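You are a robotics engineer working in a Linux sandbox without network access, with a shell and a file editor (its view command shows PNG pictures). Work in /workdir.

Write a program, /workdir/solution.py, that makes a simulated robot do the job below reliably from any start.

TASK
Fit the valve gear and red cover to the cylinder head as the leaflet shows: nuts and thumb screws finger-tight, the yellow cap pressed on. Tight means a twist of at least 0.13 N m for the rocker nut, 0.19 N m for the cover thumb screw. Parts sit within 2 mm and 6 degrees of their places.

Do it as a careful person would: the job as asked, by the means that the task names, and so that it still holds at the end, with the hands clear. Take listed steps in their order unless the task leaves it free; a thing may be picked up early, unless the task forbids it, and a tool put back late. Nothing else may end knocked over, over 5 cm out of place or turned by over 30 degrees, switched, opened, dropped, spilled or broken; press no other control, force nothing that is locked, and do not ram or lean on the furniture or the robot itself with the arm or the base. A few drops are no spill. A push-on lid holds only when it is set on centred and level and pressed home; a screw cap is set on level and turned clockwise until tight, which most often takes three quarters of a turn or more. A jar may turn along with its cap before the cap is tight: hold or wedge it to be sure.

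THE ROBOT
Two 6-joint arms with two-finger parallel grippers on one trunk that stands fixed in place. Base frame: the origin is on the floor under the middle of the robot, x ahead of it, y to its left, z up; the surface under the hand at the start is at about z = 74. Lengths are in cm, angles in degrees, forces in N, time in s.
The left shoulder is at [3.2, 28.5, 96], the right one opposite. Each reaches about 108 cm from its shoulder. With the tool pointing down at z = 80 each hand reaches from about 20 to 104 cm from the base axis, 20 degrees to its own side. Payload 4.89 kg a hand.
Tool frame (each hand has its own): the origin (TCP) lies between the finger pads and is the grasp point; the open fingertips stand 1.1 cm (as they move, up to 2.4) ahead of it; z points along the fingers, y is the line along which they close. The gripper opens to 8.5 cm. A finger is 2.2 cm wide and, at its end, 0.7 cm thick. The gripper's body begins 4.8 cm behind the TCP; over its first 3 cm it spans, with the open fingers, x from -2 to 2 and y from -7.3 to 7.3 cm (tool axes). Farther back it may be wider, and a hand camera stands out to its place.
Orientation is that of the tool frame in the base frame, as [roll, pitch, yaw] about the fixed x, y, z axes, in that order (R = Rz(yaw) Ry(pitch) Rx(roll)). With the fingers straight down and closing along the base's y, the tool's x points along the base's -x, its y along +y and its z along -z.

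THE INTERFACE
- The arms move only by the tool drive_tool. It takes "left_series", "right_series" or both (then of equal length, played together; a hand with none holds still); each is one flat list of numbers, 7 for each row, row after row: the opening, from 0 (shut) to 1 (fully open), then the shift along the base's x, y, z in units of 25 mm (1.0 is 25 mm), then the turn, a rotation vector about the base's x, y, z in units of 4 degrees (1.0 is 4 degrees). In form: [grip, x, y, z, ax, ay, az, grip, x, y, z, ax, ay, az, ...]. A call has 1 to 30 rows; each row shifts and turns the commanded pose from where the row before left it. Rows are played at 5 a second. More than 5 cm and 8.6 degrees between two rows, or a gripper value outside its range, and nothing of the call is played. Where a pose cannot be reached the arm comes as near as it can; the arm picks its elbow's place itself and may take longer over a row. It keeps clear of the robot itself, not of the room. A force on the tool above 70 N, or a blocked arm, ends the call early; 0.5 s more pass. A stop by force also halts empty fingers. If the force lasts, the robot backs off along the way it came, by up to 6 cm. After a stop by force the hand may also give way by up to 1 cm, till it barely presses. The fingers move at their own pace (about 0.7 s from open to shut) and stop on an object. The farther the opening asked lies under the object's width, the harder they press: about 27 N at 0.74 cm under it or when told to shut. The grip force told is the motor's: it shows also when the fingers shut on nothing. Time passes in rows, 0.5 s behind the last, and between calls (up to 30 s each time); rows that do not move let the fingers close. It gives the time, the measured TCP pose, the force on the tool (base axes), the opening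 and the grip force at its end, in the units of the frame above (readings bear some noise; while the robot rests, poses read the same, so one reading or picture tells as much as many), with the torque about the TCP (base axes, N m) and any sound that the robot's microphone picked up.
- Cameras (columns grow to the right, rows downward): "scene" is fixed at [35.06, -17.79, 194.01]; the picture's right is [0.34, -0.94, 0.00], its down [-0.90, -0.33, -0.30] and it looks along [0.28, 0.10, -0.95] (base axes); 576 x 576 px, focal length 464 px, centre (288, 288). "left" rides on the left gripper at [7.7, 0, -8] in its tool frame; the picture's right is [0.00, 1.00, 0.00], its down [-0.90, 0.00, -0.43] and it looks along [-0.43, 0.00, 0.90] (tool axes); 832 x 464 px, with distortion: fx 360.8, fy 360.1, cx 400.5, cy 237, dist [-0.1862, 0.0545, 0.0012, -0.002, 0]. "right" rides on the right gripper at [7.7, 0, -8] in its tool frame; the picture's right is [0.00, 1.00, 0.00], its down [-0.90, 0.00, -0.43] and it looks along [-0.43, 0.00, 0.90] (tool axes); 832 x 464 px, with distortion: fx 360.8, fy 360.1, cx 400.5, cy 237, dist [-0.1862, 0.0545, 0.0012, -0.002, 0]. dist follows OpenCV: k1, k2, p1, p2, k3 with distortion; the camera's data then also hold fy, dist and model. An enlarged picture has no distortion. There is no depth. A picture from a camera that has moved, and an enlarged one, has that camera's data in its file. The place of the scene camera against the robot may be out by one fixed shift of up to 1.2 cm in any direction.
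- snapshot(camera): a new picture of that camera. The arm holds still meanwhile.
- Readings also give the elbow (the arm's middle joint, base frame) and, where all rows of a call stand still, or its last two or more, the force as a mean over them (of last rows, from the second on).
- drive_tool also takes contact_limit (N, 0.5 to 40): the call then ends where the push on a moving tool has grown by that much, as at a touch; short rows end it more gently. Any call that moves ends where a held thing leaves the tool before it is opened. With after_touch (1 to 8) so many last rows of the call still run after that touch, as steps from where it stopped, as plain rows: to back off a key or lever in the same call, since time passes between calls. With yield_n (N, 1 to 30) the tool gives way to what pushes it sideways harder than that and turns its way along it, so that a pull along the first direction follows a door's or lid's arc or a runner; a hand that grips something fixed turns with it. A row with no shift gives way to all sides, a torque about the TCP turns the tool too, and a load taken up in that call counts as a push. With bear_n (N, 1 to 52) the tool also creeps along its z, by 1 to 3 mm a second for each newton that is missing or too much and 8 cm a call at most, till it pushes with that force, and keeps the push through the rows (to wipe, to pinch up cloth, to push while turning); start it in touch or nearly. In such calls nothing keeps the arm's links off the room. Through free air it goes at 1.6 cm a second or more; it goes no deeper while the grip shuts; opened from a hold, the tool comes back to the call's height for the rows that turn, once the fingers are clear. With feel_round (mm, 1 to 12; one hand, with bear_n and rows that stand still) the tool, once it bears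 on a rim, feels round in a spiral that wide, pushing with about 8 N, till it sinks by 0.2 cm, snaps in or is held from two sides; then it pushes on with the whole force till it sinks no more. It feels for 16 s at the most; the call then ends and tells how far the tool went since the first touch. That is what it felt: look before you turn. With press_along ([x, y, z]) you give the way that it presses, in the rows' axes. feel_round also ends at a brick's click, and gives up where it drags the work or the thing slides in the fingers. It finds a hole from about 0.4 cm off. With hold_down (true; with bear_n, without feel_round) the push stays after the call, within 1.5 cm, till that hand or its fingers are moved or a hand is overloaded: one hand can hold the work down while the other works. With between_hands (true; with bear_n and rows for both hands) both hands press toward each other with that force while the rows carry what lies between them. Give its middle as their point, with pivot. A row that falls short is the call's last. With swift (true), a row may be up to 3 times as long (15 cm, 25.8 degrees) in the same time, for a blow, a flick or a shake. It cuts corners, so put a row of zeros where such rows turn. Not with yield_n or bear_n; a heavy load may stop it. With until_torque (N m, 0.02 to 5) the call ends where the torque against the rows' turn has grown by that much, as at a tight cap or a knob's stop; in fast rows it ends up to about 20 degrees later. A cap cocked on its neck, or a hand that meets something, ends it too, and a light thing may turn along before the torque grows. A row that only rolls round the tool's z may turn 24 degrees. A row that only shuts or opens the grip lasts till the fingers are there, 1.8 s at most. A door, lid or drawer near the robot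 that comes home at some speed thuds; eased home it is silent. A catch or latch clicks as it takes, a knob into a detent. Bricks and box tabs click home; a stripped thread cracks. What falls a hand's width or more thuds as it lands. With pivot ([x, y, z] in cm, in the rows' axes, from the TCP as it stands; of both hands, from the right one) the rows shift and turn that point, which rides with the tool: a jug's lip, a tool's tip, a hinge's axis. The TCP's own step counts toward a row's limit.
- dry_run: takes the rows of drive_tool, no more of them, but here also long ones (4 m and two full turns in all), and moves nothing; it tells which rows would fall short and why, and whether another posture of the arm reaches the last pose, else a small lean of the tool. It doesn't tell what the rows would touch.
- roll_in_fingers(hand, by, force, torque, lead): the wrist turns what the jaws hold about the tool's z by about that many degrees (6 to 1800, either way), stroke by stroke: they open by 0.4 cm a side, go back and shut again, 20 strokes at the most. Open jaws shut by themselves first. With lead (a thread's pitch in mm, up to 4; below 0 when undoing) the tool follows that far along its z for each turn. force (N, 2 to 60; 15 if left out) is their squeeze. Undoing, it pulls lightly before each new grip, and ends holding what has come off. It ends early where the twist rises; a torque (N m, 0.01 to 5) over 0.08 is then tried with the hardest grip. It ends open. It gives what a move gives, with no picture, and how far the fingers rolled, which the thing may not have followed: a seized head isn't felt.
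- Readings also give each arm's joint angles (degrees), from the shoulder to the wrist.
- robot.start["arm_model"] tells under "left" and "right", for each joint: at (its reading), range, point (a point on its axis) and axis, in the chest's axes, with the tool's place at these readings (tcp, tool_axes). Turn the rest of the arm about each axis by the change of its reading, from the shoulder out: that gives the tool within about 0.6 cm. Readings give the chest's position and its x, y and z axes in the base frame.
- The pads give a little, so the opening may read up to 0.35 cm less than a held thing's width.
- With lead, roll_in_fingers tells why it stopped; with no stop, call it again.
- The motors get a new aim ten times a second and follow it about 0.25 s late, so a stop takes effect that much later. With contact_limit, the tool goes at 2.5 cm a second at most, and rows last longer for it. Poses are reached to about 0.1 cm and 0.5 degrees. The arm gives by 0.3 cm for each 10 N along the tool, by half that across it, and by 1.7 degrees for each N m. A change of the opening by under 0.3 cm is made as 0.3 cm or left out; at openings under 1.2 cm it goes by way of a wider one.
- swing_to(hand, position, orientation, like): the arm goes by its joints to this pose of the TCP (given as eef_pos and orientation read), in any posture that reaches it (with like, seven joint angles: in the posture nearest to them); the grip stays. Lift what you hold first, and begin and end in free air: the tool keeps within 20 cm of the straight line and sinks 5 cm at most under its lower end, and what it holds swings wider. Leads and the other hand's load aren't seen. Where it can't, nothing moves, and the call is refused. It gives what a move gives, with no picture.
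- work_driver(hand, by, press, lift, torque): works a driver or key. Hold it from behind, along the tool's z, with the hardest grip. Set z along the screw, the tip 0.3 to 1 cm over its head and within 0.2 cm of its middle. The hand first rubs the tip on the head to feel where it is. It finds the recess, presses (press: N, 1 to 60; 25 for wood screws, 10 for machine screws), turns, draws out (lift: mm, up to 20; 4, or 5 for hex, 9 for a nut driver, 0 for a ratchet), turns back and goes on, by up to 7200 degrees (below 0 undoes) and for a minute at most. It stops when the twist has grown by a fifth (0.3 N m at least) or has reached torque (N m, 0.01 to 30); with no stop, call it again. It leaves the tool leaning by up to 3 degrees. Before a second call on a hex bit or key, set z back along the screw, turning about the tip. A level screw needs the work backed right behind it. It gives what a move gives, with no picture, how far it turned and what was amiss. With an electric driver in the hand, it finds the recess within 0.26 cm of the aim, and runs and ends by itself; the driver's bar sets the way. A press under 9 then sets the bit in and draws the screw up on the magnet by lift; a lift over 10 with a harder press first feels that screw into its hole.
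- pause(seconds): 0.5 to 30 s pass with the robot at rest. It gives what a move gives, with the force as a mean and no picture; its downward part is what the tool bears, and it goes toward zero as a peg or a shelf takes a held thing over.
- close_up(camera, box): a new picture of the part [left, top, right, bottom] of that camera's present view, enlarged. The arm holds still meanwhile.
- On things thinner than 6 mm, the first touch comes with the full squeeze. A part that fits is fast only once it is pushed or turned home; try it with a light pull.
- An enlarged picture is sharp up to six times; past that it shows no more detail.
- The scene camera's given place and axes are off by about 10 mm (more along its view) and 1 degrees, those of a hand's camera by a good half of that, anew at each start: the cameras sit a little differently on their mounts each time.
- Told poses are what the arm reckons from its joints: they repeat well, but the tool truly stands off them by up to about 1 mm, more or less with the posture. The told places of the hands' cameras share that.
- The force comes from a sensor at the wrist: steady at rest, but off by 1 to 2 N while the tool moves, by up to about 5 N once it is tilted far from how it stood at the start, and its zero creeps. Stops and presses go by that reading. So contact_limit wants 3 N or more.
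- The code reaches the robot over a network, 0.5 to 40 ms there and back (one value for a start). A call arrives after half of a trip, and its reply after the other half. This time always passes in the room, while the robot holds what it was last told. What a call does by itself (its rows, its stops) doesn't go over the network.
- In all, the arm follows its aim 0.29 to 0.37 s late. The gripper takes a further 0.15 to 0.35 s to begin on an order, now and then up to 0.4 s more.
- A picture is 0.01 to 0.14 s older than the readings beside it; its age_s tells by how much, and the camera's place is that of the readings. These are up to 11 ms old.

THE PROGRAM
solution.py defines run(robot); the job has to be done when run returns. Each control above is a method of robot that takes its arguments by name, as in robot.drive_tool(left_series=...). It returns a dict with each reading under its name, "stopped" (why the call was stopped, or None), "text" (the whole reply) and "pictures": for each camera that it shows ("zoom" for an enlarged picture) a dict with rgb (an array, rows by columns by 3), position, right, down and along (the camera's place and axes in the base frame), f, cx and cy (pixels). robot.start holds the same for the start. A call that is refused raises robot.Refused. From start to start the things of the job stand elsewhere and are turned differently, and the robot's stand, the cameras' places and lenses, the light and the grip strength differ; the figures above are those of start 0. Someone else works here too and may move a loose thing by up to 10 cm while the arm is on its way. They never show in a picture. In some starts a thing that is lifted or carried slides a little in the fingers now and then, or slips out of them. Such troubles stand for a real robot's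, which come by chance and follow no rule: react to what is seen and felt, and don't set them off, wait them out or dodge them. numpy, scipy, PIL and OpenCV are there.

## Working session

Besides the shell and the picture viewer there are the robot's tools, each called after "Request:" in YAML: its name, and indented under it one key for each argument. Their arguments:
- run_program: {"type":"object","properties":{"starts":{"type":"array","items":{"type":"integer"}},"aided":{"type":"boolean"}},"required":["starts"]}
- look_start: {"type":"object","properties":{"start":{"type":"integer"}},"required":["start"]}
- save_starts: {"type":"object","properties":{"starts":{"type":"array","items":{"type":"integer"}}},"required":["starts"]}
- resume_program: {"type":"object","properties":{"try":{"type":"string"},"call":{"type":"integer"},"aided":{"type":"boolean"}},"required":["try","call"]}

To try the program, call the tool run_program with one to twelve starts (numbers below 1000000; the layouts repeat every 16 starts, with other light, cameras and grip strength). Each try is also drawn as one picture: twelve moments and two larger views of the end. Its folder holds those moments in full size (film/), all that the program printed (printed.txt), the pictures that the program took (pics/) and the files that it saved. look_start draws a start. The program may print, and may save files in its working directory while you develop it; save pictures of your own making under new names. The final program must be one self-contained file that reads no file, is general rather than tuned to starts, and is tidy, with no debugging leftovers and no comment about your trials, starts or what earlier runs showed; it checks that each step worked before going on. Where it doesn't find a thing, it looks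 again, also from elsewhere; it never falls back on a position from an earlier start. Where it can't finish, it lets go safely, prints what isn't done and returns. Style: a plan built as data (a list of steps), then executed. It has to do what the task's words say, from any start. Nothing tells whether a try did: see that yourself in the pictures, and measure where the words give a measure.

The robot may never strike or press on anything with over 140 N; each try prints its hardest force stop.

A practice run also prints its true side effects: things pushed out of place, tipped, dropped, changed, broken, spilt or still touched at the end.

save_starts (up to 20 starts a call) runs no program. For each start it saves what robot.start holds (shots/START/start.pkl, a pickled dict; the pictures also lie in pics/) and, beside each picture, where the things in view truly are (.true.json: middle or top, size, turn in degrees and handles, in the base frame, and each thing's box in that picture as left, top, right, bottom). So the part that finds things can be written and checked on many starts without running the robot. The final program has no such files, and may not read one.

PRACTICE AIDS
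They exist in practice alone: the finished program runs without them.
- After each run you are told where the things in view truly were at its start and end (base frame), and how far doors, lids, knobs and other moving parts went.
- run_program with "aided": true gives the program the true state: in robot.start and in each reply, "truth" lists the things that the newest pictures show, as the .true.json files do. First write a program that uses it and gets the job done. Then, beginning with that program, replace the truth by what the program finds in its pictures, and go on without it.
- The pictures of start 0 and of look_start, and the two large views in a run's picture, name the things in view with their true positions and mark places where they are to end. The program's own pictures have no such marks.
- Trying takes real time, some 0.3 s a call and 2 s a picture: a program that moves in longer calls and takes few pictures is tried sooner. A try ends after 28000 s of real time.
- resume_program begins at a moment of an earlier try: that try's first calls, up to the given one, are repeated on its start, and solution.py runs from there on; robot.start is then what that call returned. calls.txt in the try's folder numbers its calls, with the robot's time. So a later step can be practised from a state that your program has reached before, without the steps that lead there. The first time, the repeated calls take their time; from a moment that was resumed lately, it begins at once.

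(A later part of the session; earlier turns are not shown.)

```bash
cd /workdir && ls && wc -l src/* && cat mk.sh && cat src/10_geometry* src/20_shapes*
```

```text
__pycache__
dev
mk.sh
pics
rs.sh
runs
shots
solution.py
src
start0
tr.sh
view
  104 src/10_geometry.py
  293 src/20_shapes.py
  272 src/30_vision.py
  160 src/40_arm.py
  115 src/50_bench.py
  132 src/60_robot.py
  116 src/70_planning.py
  334 src/80_fitter.py
 1526 total
#!/bin/bash
cd /workdir; cat src/[0-9]*.py "$@" > solution.py; python -m py_compile solution.py && echo ok
"""Fit the valve gear, the red cover and the yellow cap to the cylinder head.

Everything is found by matching edge models to the pictures of the hand cameras, which are first
calibrated on the head itself. Lengths are in cm, angles in degrees, forces in N, twists in N m.
"""
from contextlib import suppress
from copy import copy
from dataclasses import dataclass, replace
from functools import cache, cached_property
from itertools import product
from typing import Callable

import cv2
import numpy as np
from scipy.ndimage import gaussian_filter
from scipy.optimize import least_squares
from scipy.spatial import ConvexHull
from scipy.spatial.transform import Rotation

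TABLE = 74.0
X, Y, Z = np.eye(3)


class Trouble(Exception):
    """Something did not work out; the text says what."""


# ---------------------------------------------------------------- geometry

def turn(vector):
    """The rotation matrix for a rotation vector in degrees."""
    return Rotation.from_rotvec(np.array(vector, float), degrees=True).as_matrix()


def turn_vector(matrix):
    return Rotation.from_matrix(matrix).as_rotvec(degrees=True)


def unit(vector):
    return vector / np.linalg.norm(vector)


def angle_between(a, b):
    return np.degrees(np.arctan2(np.linalg.norm(np.cross(a, b)), a @ b))


def turn_onto(a, b):
    """The shortest rotation that takes direction a to direction b."""
    return turn(unit(np.cross(a, b) + 1e-12) * angle_between(a, b))


def wrap(angle, period=360):
    return (angle + period / 2) % period - period / 2


def grid(*axes):
    return np.stack(np.meshgrid(*axes, indexing="ij"), -1).reshape(-1, len(axes))


def span(low, high, step):
    """Evenly spaced values from low to high, at most step apart."""
    return np.linspace(low, high, int(np.ceil((high - low) / step - 1e-6)) + 1)


BALL = np.array([unit(p) for p in grid(*[(-1, 0, 1)] * 3) if p.any()])       # directions all round


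class Pose:
    """A frame with origin p and axes R; @ composes frames and carries points."""

    def __init__(self, p=(0, 0, 0), R=np.eye(3)):
        self.p, self.R = np.array(p, float), R

    def __matmul__(self, other):
        if isinstance(other, Pose):
            return Pose(self @ other.p, self.R @ other.R)
        return np.asarray(other) @ self.R.T + self.p

    def inverse(self):
        return Pose(-self.p @ self.R, self.R.T)

    def shifted(self, shift):
        return Pose(self.p + shift, self.R)

    def raised(self, height):
        return self.shifted(height * Z)

    def turned(self, matrix, about):
        return Pose(about + matrix @ (self.p - about), matrix @ self.R)

    @property
    def axis(self):
        return self.R[:, 2]

    @property
    def yaw(self):
        return np.degrees(np.arctan2(-self.R[0, 1], self.R[1, 1]))


def pointing_down(yaw, tilt=0):
    """Tool axes; yaw 0 has the camera on the robot's side, tilt swings the fingers toward it."""
    return turn(yaw * Z) @ turn(tilt * Y) @ np.diag([-1.0, 1, -1])


# ---------------------------------------------------------------- what the things look like
# An edge sample is a row of: point, tangent, the normals of the two faces that meet there (it
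# shows if either faces the camera), and for the rim of a round body its radius and bearing.

MAT, GREY, WARM, RED, DARK, OTHER = 1, 2, 4, 8, 16, 32      # tints; warm are brass, wood and yellow


def edge_rows(points, tangents, face, wall):
    """Samples of a level edge on a top (face 1) or bottom (-1), with an outer wall or without."""
    faces = np.tile(face * Z, (len(points), 1))
    walls = np.cross(tangents, Z) if wall else faces
    return np.c_[points, tangents, faces, walls, np.zeros((len(points), 2))]


def circle(radius, z, at=(0, 0), face=1, wall=False, arc=(0, 360), count=20):
    angles = np.radians(arc[0] + (arc[1] - arc[0]) * (np.arange(count) + 0.5) / count)
    outward = np.c_[np.cos(angles), np.sin(angles), np.zeros(count)]
    return edge_rows([*at, z] + radius * outward, np.cross(Z, outward), face, wall)


def line(a, b, face=1, wall=False, count=10):
    a, b = np.array(a, float), np.array(b, float)
    points = a + (b - a) * (np.arange(count)[:, None] + 0.5) / count
    return edge_rows(points, np.tile(unit(b - a), (count, 1)), face, wall)


def polygon(corners, z, face=1, wall=False, spacing=0.25):
    return np.vstack([line([*a, z], [*b, z], face, wall, round(np.hypot(*np.subtract(b, a)) / spacing))
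                      for a, b in zip(corners, np.roll(corners, -1, 0))])


def rectangle(x, y):
    return [(x, -y), (x, y), (-x, y), (-x, -y)]


def hexagon(flat):
    return [(turn((30 + 60 * k) * Z) @ X)[:2] * flat / np.cos(np.pi / 6) for k in range(6)]


def round_rim(radius, heights, bearings=(0, 180)):
    """The outline of a round body about the z axis: both sides of a barrel, or a ball's end."""
    return np.array([[0, 0, z, *Z, *X, *-X, radius, np.radians(bearing)]
                     for z in heights for bearing in bearings])


def box(x, y, z):
    return grid(x, y, z).astype(float)


def drum(radius, z, at=(0, 0)):
    return np.vstack([circle(radius, height, at, arc=(-22.5, 337.5), count=8)[:, :3] for height in z])


@dataclass(eq=False)
class Pinch:
    """A place where the fingers can hold a shape."""
    height: float                       # on the shape's z axis
    width: float
    drop: float                         # how far the fingertips may reach below it
    bearings: range = range(0, 360, 15)


@dataclass(eq=False)
class Shape:
    name: str
    edges: np.ndarray
    solids: list                        # the corner points of convex pieces
    tints: dict                         # tint -> points that show it; it is sought by the first
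    mark: float = 0.0                   # the height of the point that it is sought and turned by
    rests: tuple = ((np.eye(3), 0.0),)  # the ways it lies: axes, and the mark's height over the table
    symmetry: float = 360               # the turn about z after which it looks the same; 0 if round
    swing: float = 180                  # how far it may stand turned from the robot's heading
    fair: float = 0.8                   # how well its edges match when it is seen as usual
    pinches: tuple = ()

    @property
    def radius(self):
        return np.linalg.norm(self.edges[:, :3] - self.mark * Z, axis=1).max()

    @cached_property
    def planes(self):
        return [np.unique(ConvexHull(solid).equations.round(4), axis=0) for solid in self.solids]


@dataclass(eq=False)
class Thing:
    shape: Shape
    pose: Pose
    score: float = 0.0
    seat: Pose = None                   # its place on the head, once it is fitted

    @property
    def point(self):
        return self.pose @ (self.shape.mark * Z)

    @property
    def corners(self):
        return self.pose @ np.vstack(self.shape.solids)

    @property
    def skin(self):
        """Points all over the boxes round its pieces."""
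        return self.pose @ skin([np.c_[solid.min(0), solid.max(0)] for solid in self.shape.solids], 1.0)

    @property
    def solids(self):
        """The corners of each convex piece, and the normals and offsets of its faces."""
        for corners, planes in zip(self.shape.solids, self.shape.planes):
            normals = planes[:, :3] @ self.pose.R.T
            yield self.pose @ corners, normals, planes[:, 3] - normals @ self.pose.p

    @property
    def upright(self):
        return self.pose.axis[2] > 0.99

    def moved(self, pose):
        return replace(self, pose=pose)


STATIONS = (-7.2, -2.4, 2.4, 7.2)       # along the head, whose frame lies in the middle of its deck
BOSSES = (-9.6, 9.6)
HOLE_X, STUD_X, VALVE_X = -2.8, -0.4, 3.2
DECK, STUD_TOP, BOSS_TOP = 5.8, 5.84, 1.21

HEAD = Shape(
    "cylinder head",
    edges=np.vstack(
        [rows for y in STATIONS for rows in (
            circle(0.635, 0, (HOLE_X, y)), circle(0.428, -0.19, (HOLE_X, y), count=14),
            circle(0.34, STUD_TOP, (STUD_X, y), count=14),
            circle(1.255, 2.165, (VALVE_X, y), count=32), circle(0.313, 2.67, (VALVE_X, y), count=10))]
        + [rows for y in BOSSES for rows in (
            circle(0.805, BOSS_TOP, (0, y)), circle(0.683, BOSS_TOP, (0, y)), circle(0.307, 0.81, (0, y), count=10))]
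        + [polygon(rectangle(6.4, 12), 0, spacing=0.55)]),
    solids=[box((-7.2, 7.2), (-12.8, 12.8), (-DECK, 0)), box((-4.5, 4.5), (-15.3, 15.3), (-DECK, -4.6))]
    + [solid for y in STATIONS for solid in (
        drum(0.4, (0, STUD_TOP), (STUD_X, y)), drum(0.95, (0, 2.5), (STUD_X, y)), drum(1.3, (0, 2.7), (VALVE_X, y)))]
    + [drum(0.8, (0, BOSS_TOP), (0, y)) for y in BOSSES],
    tints={GREY: grid((-6, -3, 0, 3, 6), span(-11.5, 11.5, 3), [0])}, swing=45, rests=((np.eye(3), DECK),))

LEAFLET = Shape(
    "leaflet",
    edges=np.vstack([line((0, -21, 0.2), (0, 21, 0.2), count=60)]
                    + [line((0, y, 0.2), (9, y, 15.8), count=20) for y in (-21, 21)]),
    solids=[np.vstack([box((-0.2, 30), (-21, 21), [0]), box([15], (-21, 21), [26.4])])],
    tints={GREY: grid([0.35], span(-20, 20, 2), [0.8]), MAT: grid([-1.5], span(-20, 20, 2), [0])}, swing=45)

BLOCK_HOLES = (-10, -6, -2, 2, 6, 10)
BLOCK = Shape(
    "pushrod block",
    edges=np.vstack([polygon(rectangle(2.8, 12.15), 3.14, spacing=0.6)]
                    + [circle(0.47, 3.14, (0, y), count=6) for y in BLOCK_HOLES]),
    solids=[box((-2.8, 2.8), (-12.15, 12.15), (0, 3.14))],
    tints={WARM: grid((-2, 2), span(-11, 11, 2), [3.14])}, mark=3.14, rests=((np.eye(3), 3.14),), symmetry=180)

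PUSHROD = Shape(
    "pushrod",
    edges=np.vstack([round_rim(0.4, span(0.5, 6.7, 0.25)), round_rim(0.4, [6.8], span(15, 165, 15)),
                     round_rim(0.4, [0.4], span(195, 345, 15))]),
    solids=[drum(0.4, (1.8 * k, 1.8 * k + 1.8)) for k in range(4)],
    tints={GREY: grid([0], [0], span(0.5, 6.7, 0.5))},
    mark=6.2, rests=((turn(90 * Y), 0.4),), symmetry=0, fair=0.5, pinches=(Pinch(6.2, 0.8, 0.9),))

ROCKER = Shape(
    "rocker",
    edges=np.vstack(
        [circle(1.1, 1.5, count=28), circle(0.435, 1.5, count=28), circle(0.35, 1.28, (-2.4, 0), count=10),
         circle(0.73, 1.07, (-2.4, 0), arc=(100, 260), count=10), circle(0.73, 1.07, (3.6, 0), arc=(-80, 80), count=10)]
        + [rows for side in (-1, 1) for rows in (
            line((-2.4, 0.73 * side, 1.07), (-1.0, 0.9 * side, 1.07), count=6),
            line((3.6, 0.73 * side, 1.07), (1.0, 0.95 * side, 1.07), count=10))]),
    solids=[drum(1.2, (0, 1.5)), box((-3.2, 4.4), (-0.9, 0.9), (0, 1.2))],
    tints={GREY: grid((-1.6, 1.6, 2.4, 3.2), (-0.3, 0.3), [1.07]), WARM: circle(0.12, 1.3, (-2.4, 0), count=4)[:, :3]},
    mark=0.85, rests=((np.eye(3), 0.85),), pinches=(Pinch(0.85, 2.4, 0.6, range(90, 360, 180)),))

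COLLAR = Shape(
    "collar",
    edges=np.vstack([circle(1.0, 0.91, wall=True, count=28), circle(0.56, 1.0), circle(0.45, 0.87),
                     circle(1.0, 0.09, face=-1, wall=True, count=28), round_rim(1.0, (0.25, 0.5, 0.75))]),
    solids=[drum(1.0, (0, 1.0))],
    tints={WARM: circle(0.76, 0.95, count=12)[:, :3]},
    mark=0.6, rests=((np.eye(3), 0.6),), symmetry=0, pinches=(Pinch(0.6, 2.0, 0.38),))

NUT = Shape(
    "nut",
    edges=np.vstack([polygon(hexagon(0.85), 1.3, wall=True), polygon(hexagon(0.767), 1.4),
                     circle(0.427, 1.4, count=36)]),
    solids=[drum(0.95, (0, 1.4))],
    tints={GREY: circle(0.62, 1.4, count=12)[:, :3]},
    mark=0.8, rests=((np.eye(3), 0.8),), symmetry=60, pinches=(Pinch(0.8, 1.7, 0.55, range(0, 360, 60)),))

COVER = Shape(
    "cover",
    edges=np.vstack(
        [circle(1.55, 9.8, count=28), circle(1.28, 9.8, count=28), polygon(rectangle(5.68, 11.1), 7.05, spacing=0.9)]
        + [rows for y in BOSSES for rows in (
            circle(0.94, 7.5, (0, y), count=14), circle(0.586, 7.5, (0, y), count=14), circle(0.32, 7.18, (0, y), count=10))]
        + [line((side * x + rim, -8, 7.37), (side * x + rim, 8, 7.37), count=12)
           for side, x, rim in product((-1, 1), (2.8, 3.6, 4.4), (-0.135, 0.135))]),
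    solids=[box((-5.8, 5.8), (-11.2, 11.2), (0, 7.4)), drum(1.65, (0, 9.8))],
    tints={RED: grid((-2, 2, -5.1, 5.1), span(-9, 9, 3), [7.3])},
    mark=8.7, rests=((np.eye(3), 8.7),), symmetry=180, pinches=(Pinch(8.7, 3.3, 1.1),))

SCREW = Shape(
    "thumb screw",
    edges=np.vstack([round_rim(0.26, span(0.4, 7.2, 0.22)), round_rim(1.375, span(8.2, 9.05, 0.14)),
                     circle(1.15, 9.33, wall=True, count=22)]
                    + [circle(radius, z, face=-1, wall=True, count=count)
                       for radius, z, count in ((0.17, 0, 14), (0.22, 1.37, 6), (0.78, 7.48, 16), (1.37, 8.05, 22))]),
    solids=[drum(1.4, (7.5, 9.35))] + [drum(0.3, (1.9 * k, 1.9 * k + 1.9)) for k in range(4)],
    tints={DARK: circle(0.6, 8.7, count=8)[:, :3], MAT: grid([0], (-1, 1), span(-0.5, 5.5, 1))},
    mark=8.7, symmetry=0, fair=0.58, pinches=(Pinch(8.7, 2.7, 1.2), Pinch(5.9, 0.55, 0.7)),
    rests=tuple((turn(lean * Y), max(1.4, 0.22 + 8.7 * np.cos(np.radians(lean)))) for lean in (81.9, 93, 104, *range(70, 10, -9))))

CAP = Shape(
    "cap",
    edges=np.vstack([circle(2.1, 1.9, count=40), circle(2.25, 1.75, wall=True, count=40),
                     circle(2.25, 0.0, face=-1, wall=True, count=40), round_rim(2.25, (0.4, 0.9, 1.4))]),
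    solids=[drum(2.25, (0, 1.9))],
    tints={WARM: circle(1.4, 1.9, count=12)[:, :3]},
    mark=1.1, rests=((np.eye(3), 1.1),), symmetry=0, pinches=(Pinch(1.1, 4.5, 0.75),))


# ---------------------------------------------------------------- the gripper and what is in its way

def finger_reach(opening):
    """How far the fingertips stand ahead of the TCP."""
    return np.interp(opening, (0, 2.5, 4, 6, 8.5), (2.4, 2.35, 2.2, 1.9, 1.1))


def finger_boxes(opening):
    tip, half = finger_reach(opening), opening / 2
    return [(x, (side * half, side * (half + thick)), (tip - back, tip - front))
            for side in (-1, 1)
            for x, thick, front, back in (((-1.1, 1.1), 0.7, 0, 3.9), ((-1.1, 1.1), 1.4, 0.65, 3.9),
                                          ((-1.45, 1.45), 3.45, 3.7, 7))]


HAND_BOXES = (((-2.3, 2.3), (-7.5, 7.5), (-10, -4.8)), ((-4.2, 4.2), (-4.2, 4.2), (-17, -10)),
              ((-5.9, -3), (-2, 2), (-12.8, -8.1)), ((3, 10.4), (-1.8, 1.8), (-12.2, -7.6)))


def skin(boxes, step):
    """Points all over the faces of some boxes."""
    faces = []
    for limits in boxes:
        axes = [span(*sorted(pair), step) for pair in limits]
        faces += [grid(*axes[:k], axes[k][[0, -1]], *axes[k + 1:]) for k in range(3)]
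    return np.unique(np.vstack(faces).round(3), axis=0)


HAND_SKIN = skin(HAND_BOXES, 1.5)


@cache
def gripper_skin(opening):
    return np.vstack([skin(finger_boxes(opening), 0.75), HAND_SKIN])


@cache
def fingers(opening):
    return Shape("fingers", None, [box(*limits) for limits in finger_boxes(opening)], {})


def entry(eye, rays, normals, offsets):
    """After how many of its lengths each ray from the eye enters a convex solid; infinite if never."""
    slopes = rays @ normals.T + 1e-9
    crossings = -(normals @ eye + offsets) / slopes
    first, last = np.where(slopes < 0, crossings, 0).max(-1), np.where(slopes > 0, crossings, np.inf).min(-1)
    return np.where(first < last, first, np.inf)


class Obstacles:
    """Some things as convex solids."""

    def __init__(self, things):
        self.solids = [solid for thing in things for solid in thing.solids]
        self.low, self.high = (np.reshape([bound(corners, 0) for corners, _, _ in self.solids], (-1, 3)) for bound in (np.min, np.max))

    def gaps(self, points, most=3.0):
        """Each point's distance from the nearest solid (below 0 inside), counted up to most."""
        gaps = np.full(len(points), float(most))
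        if len(points):
            for k in np.flatnonzero(np.all((self.high + most > points.min(0)) & (self.low - most < points.max(0)), 1)):
                near = np.flatnonzero(points[:, 2] < self.high[k, 2] + most)
                _, normals, offsets = self.solids[k]
                gaps[near] = np.minimum(gaps[near], (points[near] @ normals.T + offsets).max(1))
        return gaps

    def in_sight(self, point, eye):
        return all(entry(eye, point - eye, normals, offsets) > 1 for _, normals, offsets in self.solids)
```

```bash
cd /workdir && cat src/30_vision* src/40_arm*
```

```text
# ---------------------------------------------------------------- seeing
# Places and directions in a picture are complex numbers, column + i row.

class View:
    """An undistorted picture from a hand's camera."""

    def __init__(self, picture, arm):
        self.arm, self.rgb = arm, np.asarray(picture["rgb"])
        self.f, self.centre = picture["f"], complex(picture["cx"], picture["cy"])
        axes = Rotation.from_matrix(np.c_[picture["right"], picture["down"], picture["along"]])
        self.tool = Pose(arm.pose.p, axes.as_matrix() @ CAMERA.R.T)
        self.cache = {}
        self.depths = np.zeros(np.array(self.rgb.shape[:2]) // 2, np.float32)    # only what is nearer counts
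        self.depths[2:-2, 2:-2] = np.inf
        self.hide(Thing(fingers(round(arm.opening, 1)), self.tool), 0.08)

    def hide(self, thing, margin):
        """Leave a thing, and all that is behind it, out of account."""
        rows, columns = self.depths.shape
        for corners, normals, offsets in thing.moved(self.camera.inverse() @ thing.pose).solids:
            if corners[:, 2].max() > 1:
                around = (corners[:, None] + margin * BALL).reshape(-1, 3)
                places = (self.f * around[:, :2] / np.maximum(around[:, 2:], 0.1) + (self.centre.real, self.centre.imag)) / 2
                (left, top), (right, bottom) = np.clip([places.min(0), places.max(0) + 2], 0, (columns, rows)).astype(int)
                pixels = 2 * (np.arange(left, right) + 1j * np.arange(top, bottom)[:, None]) + 0.5 + 0.5j - self.centre
                rays = np.dstack([pixels.real / self.f, pixels.imag / self.f, np.ones(pixels.shape)])
                patch = self.depths[top:bottom, left:right]
                np.minimum(patch, entry(np.zeros(3), rays, normals, offsets - margin), out=patch)

    def without(self, things, margin=0.25):
        view = copy(self)
        view.depths = self.depths.copy()
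        for thing in things:
            view.hide(thing, margin)
        return view

    @property
    def camera(self):
        return self.tool @ self.arm.mount

    def project(self, points):
        """Where points lie in the picture, and whether they show there."""
        x, y, depth = np.moveaxis(self.camera.inverse() @ points, -1, 0)
        places = self.f * (x + 1j * y) / np.maximum(depth, 1) + self.centre
        return places, (depth > 1) & (depth < lookup(self.depths, places / 2))

    def trace(self, edges, axes, origins, camera=None):
        """Places, normals and visibility of a shape's edges, a row for each origin; and px per cm."""
        camera = (camera or self.camera).inverse()
        edges = edges.astype(np.float32)
        points, tangents, face, wall = (edges[:, k:k + 3] @ (camera.R @ axes).T.astype(np.float32) for k in (0, 3, 6, 9))
        origins = (camera @ origins).astype(np.float32)
        x, y, depth = (origins[:, k, None] + points[:, k] for k in range(3))
        depth = np.maximum(depth, 1)
        rays = (x + 1j * y) / depth
        along = tangents[:, 0] + 1j * tangents[:, 1] - rays * tangents[:, 2]
        length = np.abs(along) + 1e-9
        normals = along / length * np.exp(1j * (edges[:, 13] - np.pi / 2)).astype(np.complex64)
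        scale = np.float32(self.f) / depth
        places = np.float32(self.f) * rays + np.complex64(self.centre) + edges[:, 12] * scale * normals
        facing = np.minimum(*(origins @ normal.T + (points * normal).sum(1) for normal in (face, wall))) < 0
        return places, normals, facing & (length > 0.15) & (depth < lookup(self.depths, places / 2)), scale

    def level(self, pixels):
        """The picture shrunk by about so many pixels: the factor, its log colours, its edge directions."""
        shrink = 2 ** (max(0, round(2 * np.log2(pixels))) / 2)
        if shrink not in self.cache:
            small = cv2.resize(self.rgb, None, fx=1 / shrink, fy=1 / shrink, interpolation=cv2.INTER_AREA)
            logs = np.log(cv2.GaussianBlur(small.astype(np.float32), (0, 0), 0.7) + 25)
            slope = cv2.Scharr(logs, -1, 1, 0, scale=1 / 32) + 1j * cv2.Scharr(logs, -1, 0, 1, scale=1 / 32)
            doubled, strength = (slope ** 2).mean(2), (np.abs(slope) ** 2).mean(2)
            real, imag, strength = (cv2.GaussianBlur(part, (0, 0), 0.8) for part in (doubled.real, doubled.imag, strength))
            self.cache[shrink] = logs, (real + 1j * imag) / (strength + 0.025 ** 2)
        return shrink, *self.cache[shrink]

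    def chroma(self):
        """Red and blue against green, as logarithms."""
        logs = np.log(cv2.GaussianBlur(self.rgb.astype(np.float32), (0, 0), max(1, self.f / 800)) + 5)
        return logs[..., ::2] - logs[..., 1:2]

    def mat_chroma(self):
        """The commonest colour on the bench in front of the robot."""
        places, shown = self.project(grid(span(45, 80, 0.5), span(-35, 35, 0.5), [TABLE]))
        counts, *bins = np.histogram2d(*lookup(self.chroma(), places[shown]).T, bins=[np.arange(-0.6, 0.6, 0.01)] * 2)
        peak = np.unravel_index(cv2.GaussianBlur(counts, (0, 0), 3).argmax(), counts.shape)
        return np.array([axis[index] + 0.005 for axis, index in zip(bins, peak)])

    def tints(self, points):
        """The tint that shows at each point, judged against the colour of the mat; 0 where it is hidden."""
        if "tints" not in self.cache:
            red, blue = (self.chroma() - self.arm.mat).transpose(2, 0, 1)
            kinds = [(red > 0.6) & (blue > -0.3), red - blue > 0.38, (blue > 0.35) | (red < -0.3), red + 0.5 * blue > 0.1]
            tints = np.select(kinds, [RED, WARM, OTHER, GREY], MAT).astype(np.uint8)
            green = cv2.GaussianBlur(self.rgb[..., 1], (0, 0), max(1, self.f / 800))
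            tints[(tints == GREY) & (green < 0.7 * np.median(green))] |= DARK
            tints[(tints <= GREY) & (green > 205)] = GREY | WARM    # glaring steel or brass looks white
            self.cache["tints"] = tints
        places, shown = self.project(points)
        return lookup(self.cache["tints"], places) * shown

    def edge_offsets(self, places, normals, reach):
        """How far along each normal the best edge lies within reach pixels, and how clear it is."""
        shrink, logs, _ = self.level(reach / 5)
        steps = np.arange(-np.ceil(reach / shrink) - 1, np.ceil(reach / shrink) + 1.1, 0.5)
        probes = ((places + 0.5 + 0.5j) / shrink - 0.5 - 0.5j)[:, None] + steps * normals[:, None]
        profile = sum(cv2.remap(logs, strip.real.astype(np.float32), strip.imag.astype(np.float32),
                                cv2.INTER_LINEAR, borderMode=cv2.BORDER_REPLICATE)
                      for strip in (probes + 1j * side * normals[:, None] for side in (-2, 0, 2))) / 3
        slope = np.linalg.norm(np.diff(np.exp(profile / 2), axis=1), axis=2)
        slope, steps = slope[:, 1:] + slope[:, :-1], steps[1:-1]
        before, here, after = slope[:, :-2], slope[:, 1:-1], slope[:, 2:]
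        merit = here * ((here >= before) & (here > after)) * np.exp(-(steps[1:-1] * shrink / reach) ** 2)
        best = np.arange(len(places)), merit.argmax(1)
        vertex = 0.25 * (before - after)[best] / np.minimum((before - 2 * here + after)[best], -1e-6)
        return (steps[1:-1][best[1]] + np.clip(vertex, -0.5, 0.5)) * shrink, np.clip(merit[best] / 0.5, 0, 1) ** 2


def lookup(image, places):
    rows = np.clip(places.imag + 0.5, 0, image.shape[0] - 1).astype(np.int32)
    columns = np.clip(places.real + 0.5, 0, image.shape[1] - 1).astype(np.int32)
    return image[rows, columns]


def match(views, shape, turns, spots, blur):
    """How well a shape agrees with the views, for each turn with its mark at each spot.

    Gives the agreement of the edges and that of the worst matched tint, both from 0 to 1.
    """
    sums = np.zeros((2, 1 + len(shape.tints), len(turns), len(spots)))
    for view in views:
        shown = np.any([view.project(spots + 0.6 * shape.radius * side)[1] for side in (0 * X, X, Y, -X, -Y)], 0)
        if not shown.any():
            continue
        depth = np.median((view.camera.inverse() @ spots[shown])[:, 2])
        shrink, _, directions = view.level(blur * view.f / max(depth, 1) / 1.2)
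        for chunk, (k, axes) in product(np.array_split(np.flatnonzero(shown), 1 + shown.sum() // 1500), enumerate(turns)):
            origins = spots[chunk] - shape.mark * axes[:, 2]
            places, normals, visible, _ = view.trace(shape.edges, axes, origins)
            found = lookup(directions, (places + 0.5 + 0.5j) / shrink - 0.5 - 0.5j)
            sums[:, 0, k, chunk] += ((found * normals.conj() ** 2).real * visible).sum(1), visible.sum(1)
            for row, (tint, probes) in enumerate(shape.tints.items(), 1):
                seen = view.tints(origins[:, None] + probes @ axes.T)
                sums[:, row, k, chunk] += (seen & tint > 0).sum(1), (seen > 0).sum(1)
    return sums[0, 0] / np.maximum(sums[1, 0], 0.4 * len(shape.edges)), (sums[0, 1:] / np.maximum(sums[1, 1:], 1)).min(0)


def refine(views, thing, spread, reaches, frame=np.eye(3), mount_spread=(0,) * 6):
    """Fit a thing to the edges in the views; reaches (cm) are the searches from coarse to fine.

    The spread (3 shifts and 3 turns about its mark, in the axes of the frame) says how far it
    may lie from its present pose. With a mount_spread the camera's mount is fitted too, and kept.
    """
    spread = np.r_[spread, mount_spread]
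    free, state = np.flatnonzero(spread), np.zeros(12)

    def placed(values):
        return thing.pose.turned(turn(frame @ values[3:6]), thing.point).shifted(frame @ values[:3])

    def traced(values):
        pose, remount = placed(values), Pose(values[6:9], turn(values[9:]))
        return [[part[0] for part in view.trace(thing.shape.edges, pose.R, pose.p[None], view.camera @ remount)]
                for view in views]

    for reach in reaches:
        here, nudged = traced(state), [traced(state + 0.02 * np.eye(12)[k]) for k in free]
        slopes, offsets, weights, widths = [], [], [], []
        for index, (view, (places, normals, visible, scale)) in enumerate(zip(views, here)):
            if not visible.any():
                continue
            places, normals, scale = places[visible], normals[visible], scale[visible]
            pixels = max(reach * scale.mean(), 2.0)
            offset, weight = view.edge_offsets(places, normals, pixels)
            moves = np.array([other[index][0][visible] - places for other in nudged]) / 0.02
            slopes.append(((moves * normals.conj()).real / scale).T)
            offsets.append(offset / scale)
            weights.append(weight / (0.025 ** 2 + (0.6 / scale) ** 2) / np.sqrt(len(places)))
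            widths.append(pixels / scale)
        if not slopes:
            break
        slopes, offsets, weights, widths = map(np.concatenate, (slopes, offsets, weights, widths))
        change = np.zeros(len(free))
        for share in (1, 0.5, 0.33, 0.33):
            trust = weights / (1 + ((offsets - slopes @ change) / (share * widths)) ** 2) ** 2
            change = np.linalg.solve(slopes.T @ (slopes * trust[:, None]) + np.diag(spread[free] ** -2.0),
                                     slopes.T @ (trust * offsets) - state[free] / spread[free] ** 2)
        state[free] += change
    views[0].arm.mount @= Pose(state[6:9], turn(state[9:]))
    return thing.moved(placed(state))


def sketch(shape, count):
    """The shape with at most so many edge samples."""
    return replace(shape, edges=shape.edges[np.unique(np.linspace(0, len(shape.edges) - 1, count).astype(int))])


def yaw_step(shape, step):
    """The turn that moves the shape's ends by about one step."""
    return min(15, np.degrees(1.3 * step / shape.radius))


def best_poses(views, shape, turns, spots, step, most):
    """The best few matches among the turns and spots, well apart from each other."""
    edges, tints = match(views, sketch(shape, 90), turns, spots, 0.6 * step)
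    scores = edges * (0.3 + 0.7 * tints)
    best, found = scores.max(0), []
    for _ in range(most):
        index = best.argmax()
        axes = turns[scores[:, index].argmax()]
        found.append(Thing(shape, Pose(spots[index] - shape.mark * axes[:, 2], axes), best[index]))
        best[np.linalg.norm(spots - spots[index], axis=1) < 3.5 * step] = -1
    return found


def tint_share(views, tint, points):
    """The share of the views of each point that show this tint there; nan where there is none."""
    seen = np.array([view.tints(points) for view in views])
    with np.errstate(invalid="ignore"):
        return (seen & tint > 0).sum(0) / (seen > 0).sum(0)


def search(views, shape, rest, area, step, most, allowed=None):
    """The best few matches for a shape that lies in one way somewhere in an area of the table."""
    (axes, height), (xs, ys) = rest, (span(*ends, step) for ends in area)
    spots = grid(xs, ys, [TABLE + height])
    shares = np.nan_to_num(tint_share(views, next(iter(shape.tints)), spots)).reshape(len(xs), len(ys))
    spots = spots[gaussian_filter(shares, 1.8).ravel() > 0.27]
    if allowed:
        spots = spots[allowed(spots)]
    limit = min(shape.swing, shape.symmetry / 2 if abs(axes[2, 2]) > 0.99 else 180)
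    turns = [turn(yaw * Z) @ axes for yaw in span(-limit, limit, yaw_step(shape, step))]
    return best_poses(views, shape, turns, spots, step, most) if len(spots) else []


def home_in(views, thing, step, finest, width=3, heights=(0,)):
    """Better a match on ever finer grids around it."""
    while step >= finest:
        turns = [turn(k * yaw_step(thing.shape, step) * Z) @ thing.pose.R for k in range(-2, 3)]
        if not thing.shape.symmetry and abs(thing.pose.axis[2]) > 0.99:
            turns = [thing.pose.R]
        offsets = step * np.arange(-width, width + 1)
        thing = best_poses(views, thing.shape, turns, thing.point + grid(offsets, offsets, heights), step, 1)[0]
        step, width, heights = step / 2, 3, np.divide(heights, 2)
    return thing


def fit_mount(views, head):
    """Fit the camera's mount and the head's pose to where each view by itself puts the head."""
    arm, marks, sightings = views[0].arm, box((-6, 6), (-12, 12), (0, 3)), []
    for view in views:
        own = home_in([view], head, 0.4, 0.2, 10, (-1.2, 0, 1.2))
        own = refine([view], own, (1, 1, 1, 2, 2, 2), (0.4, 0.3, 0.2, 0.1))
        if judge([view], own)[0] > 0.4:
            sightings.append((view, view.project(own.pose @ marks)[0]))
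    if len(sightings) < 5:
        return False

    def misfit(values):
        arm.mount = CAMERA @ Pose(values[:3], turn(values[3:6]))
        head.pose = Pose(values[6:9], turn(values[9] * Z))
        errors = [(view.project(head.pose @ marks)[0] - places) * 250 / view.f for view, places in sightings]
        return np.r_[np.concatenate(errors).view(float), values[:6]]

    misfit(least_squares(misfit, np.r_[np.zeros(6), head.pose.p, head.pose.yaw], loss="soft_l1").x)
    head.pose = refine(views, head, (1, 1, 1, 0, 0, 2), (0.2, 0.1, 0.06, 0.04, 0.04), mount_spread=(1,) * 6).pose
    return np.median([judge([view], head)[0] for view in views]) > 0.55


def judge(views, thing, blur=0.05):
    """How well a thing's edges and tints agree with the views."""
    return [part[0, 0] for part in match(views, thing.shape, [thing.pose.R], thing.point[None], blur)]


# ---------------------------------------------------------------- the arms

CAMERA = Pose((7.7, 0, -8), turn(-25.5 * Y) @ turn(90 * Z))     # as mounted, in the tool frame
PICTURE = np.array([832, 464])
FULL_OPENING = 8.5


class Arm:
    """One arm with its gripper and its camera."""

    TOOL, WRIST, OFFSET, REACH = 24.2, 10.0, 13.4, 81.3

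    def __init__(self, robot, side):
        self.robot, self.side = robot, side
        self.sign = 1 if side == "left" else -1
        chest = Pose(robot.start["chest position"], np.array(robot.start["chest axes"]).T)
        self.shoulder = chest @ robot.start["arm_model"][side]["point"][0]
        self.mount = CAMERA
        self.mat = None                 # the mat's colour in this camera
        self.read(robot.start, retake=True)
        self.asked = min(self.opening, FULL_OPENING)
        self.load = None                # what the hand holds, placed in the tool frame
        self.pinch = None               # where it holds that

    @property
    def held(self):
        """The load, placed in the base frame."""
        return self.load.moved(self.pose @ self.load.pose)

    def read(self, reply, retake=False):
        """Note the readings of a reply; retake if the call has chosen its own last pose."""
        turned = Rotation.from_euler("xyz", reply[self.side + "_orientation"], degrees=True)
        self.pose = Pose(reply[self.side + "_eef_pos"], turned.as_matrix())
        self.force = np.array(reply[self.side + "_wrist_force"])
        self.moment = np.array(reply[self.side + "_moment"])
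        self.opening = reply[self.side + "_grip_width"]
        self.stopped = reply["stopped"]
        retake = retake or np.linalg.norm(turn_vector(self.pose.R @ self.aim.R.T)) > 0.6
        self.aim = self.pose if retake else Pose(self.pose.p, self.aim.R)

    # ---- kinematics

    def wrist(self, p, axis):
        """The centres of the three wrist joints, from the tool back, for a TCP and a tool axis."""
        last = p - self.TOOL * axis
        x, y, _ = last - self.shoulder
        heading = np.arctan2(y, x) + self.sign * np.arcsin(min(1, self.OFFSET / np.hypot(x, y)))
        across = np.array([-np.sin(heading), np.cos(heading), 0])
        middle = last - self.WRIST * unit(np.cross(axis, across))
        return last, middle, middle + self.sign * self.OFFSET * across

    def roll(self, pose):
        """The angle of the last joint."""
        last, middle, _ = self.wrist(pose.p, pose.axis)
        x, y, _ = (last - middle) @ pose.R
        return np.degrees(np.arctan2(-y, -x))

    def rolled(self, p, axis, roll):
        """The pose with this TCP, tool axis and angle of the last joint."""
        last, middle, _ = self.wrist(p, axis)
        x = turn(-roll * axis) @ unit(middle - last)
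        return Pose(p, np.c_[x, np.cross(axis, x), axis])

    def slack(self, pose):
        """How much farther the arm could stretch; below 0 if it cannot take this pose."""
        _, middle, first = self.wrist(pose.p, pose.axis)
        if abs(self.roll(pose)) > 170 or abs(unit(first - middle) @ pose.axis) > 0.92:
            return -1.0
        stretch = np.linalg.norm(first - self.shoulder)
        return min(self.REACH - stretch, stretch - 20)

    def body(self, pose, skin_points):
        """Points all over the gripper and the wrist."""
        return np.vstack([pose @ skin_points] + [joint + 7 * BALL for joint in self.wrist(pose.p, pose.axis)])

    def between(self, a, b, step):
        """Poses along the straight way from a to b that keep the last joint within its range."""
        rolls = np.array([self.roll(a), self.roll(b)])
        swing = np.hypot(rolls[1] - rolls[0], angle_between(a.axis, b.axis))
        swing = max(swing, np.linalg.norm(turn_vector(b.R @ a.R.T)))
        distance = np.linalg.norm(b.p - a.p)
        count = max(1, int(np.ceil(max(distance / step, (swing + min(swing, 1.5 * distance)) / 7.5))))
        shares = np.arange(1, count + 1) / count
        if swing < 1:
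            return [Pose(a.p + share * (b.p - a.p), b.R) for share in shares]
        return [self.rolled(a.p + share * (b.p - a.p), unit(a.axis + share * (b.axis - a.axis)),
                            rolls @ (1 - share, share)) for share in shares]

    # ---- motion

    def drive(self, poses, **options):
        """Go through the poses, one a row. Tells whether the arm got to the end."""
        for first in range(0, len(poses), 30):
            rows, before = [], self.aim if first == 0 else poses[first - 1]
            for pose in poses[first:first + 30]:
                rows += [self.asked / FULL_OPENING, *(pose.p - before.p) / 2.5, *turn_vector(pose.R @ before.R.T) / 4]
                before = pose
            reply = self.robot.drive_tool(**{self.side + "_series": [float(value) for value in rows]}, **options)
            self.aim = before
            self.read(reply, retake=bool(reply["stopped"]) or "bear_n" in options)
            if self.load and self.opening < 0.55 * self.pinch.width or "left the tool" in (self.stopped or ""):
                dropped, self.load = self.load, None
                raise Trouble(f"the {dropped.shape.name if dropped else 'load'} slipped out of the {self.side} hand")
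            if self.stopped:
                return False
        return True

    def move(self, goal, step=4.0, rest=0, **options):
        """Go straight to a pose, step cm a row, and stand still there for some rows."""
        goal = Pose(self.aim.p + np.round(goal.p - self.aim.p, 1), goal.R)
        return self.drive(self.between(self.aim, goal, step) + [goal] * rest, **options)

    def go(self, goal, step=4.0, rest=2, **options):
        """Move through free air."""
        if not self.move(goal, step, rest, **options) or np.linalg.norm(self.pose.p - goal.p) > 1:
            raise Trouble(f"the {self.side} arm did not get through: {self.stopped}")

    def trim(self, goal):
        """Take out what is left of the hand's distance from a pose."""
        for _ in range(3):
            if np.abs(goal.p - self.pose.p)[:2].max() > 0.06 or np.linalg.norm(turn_vector(goal.R @ self.aim.R.T)) > 0.4:
                self.go(goal, 1.0)

    def feel_down(self, height, step=0.2):
        """Lower the TCP toward a height; tells whether the hand or its load touched something."""
        return not self.move(self.aim.raised(height - self.aim.p[2]), step, contact_limit=5)

    def bear(self, force, seconds, **options):
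        """Press straight down."""
        self.drive([self.aim] * round(5 * seconds), bear_n=force, press_along=[0.0, 0.0, -1.0], **options)

    def set_opening(self, opening):
        self.asked = float(np.clip(opening, 0, FULL_OPENING))
        self.drive([self.aim])

    # ---- camera

    def aimed(self, point, distance, axes):
        """The pose with these tool axes from which the camera sees the point, clear of the fingers."""
        sight = (Pose(R=axes) @ self.mount) @ (distance * unit(Z - 0.15 * Y))
        return Pose(point - sight, axes)

    def look(self, point=None, size=None):
        """A picture of so many cm around a point, or of all that the camera sees above the fingers."""
        corners = np.array([90, 0, 710, 346])
        if point is not None:
            x, y, depth = (self.pose @ self.mount).inverse() @ point
            square = (x * x + y * y) / depth ** 2
            centre = 360.5 * np.array([x, y]) / depth * (1 - 0.186 * square + 0.0545 * square ** 2) + (400.5, 237)
            half = PICTURE / 2 * np.clip(360.5 * size / depth / PICTURE[1], 1 / 6, 1)
            centre = np.clip(centre, half, PICTURE - half)
            corners = np.r_[centre - half, centre + half]
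        reply = self.robot.close_up(camera=self.side, box=[float(value) for value in corners])
        return View(reply["pictures"]["zoom"], self)

    def look_at(self, thing, margin=1.5):
        low, high = thing.corners.min(0), thing.corners.max(0)
        return self.look((low + high) / 2, np.linalg.norm(high - low) + 2 * margin)
```

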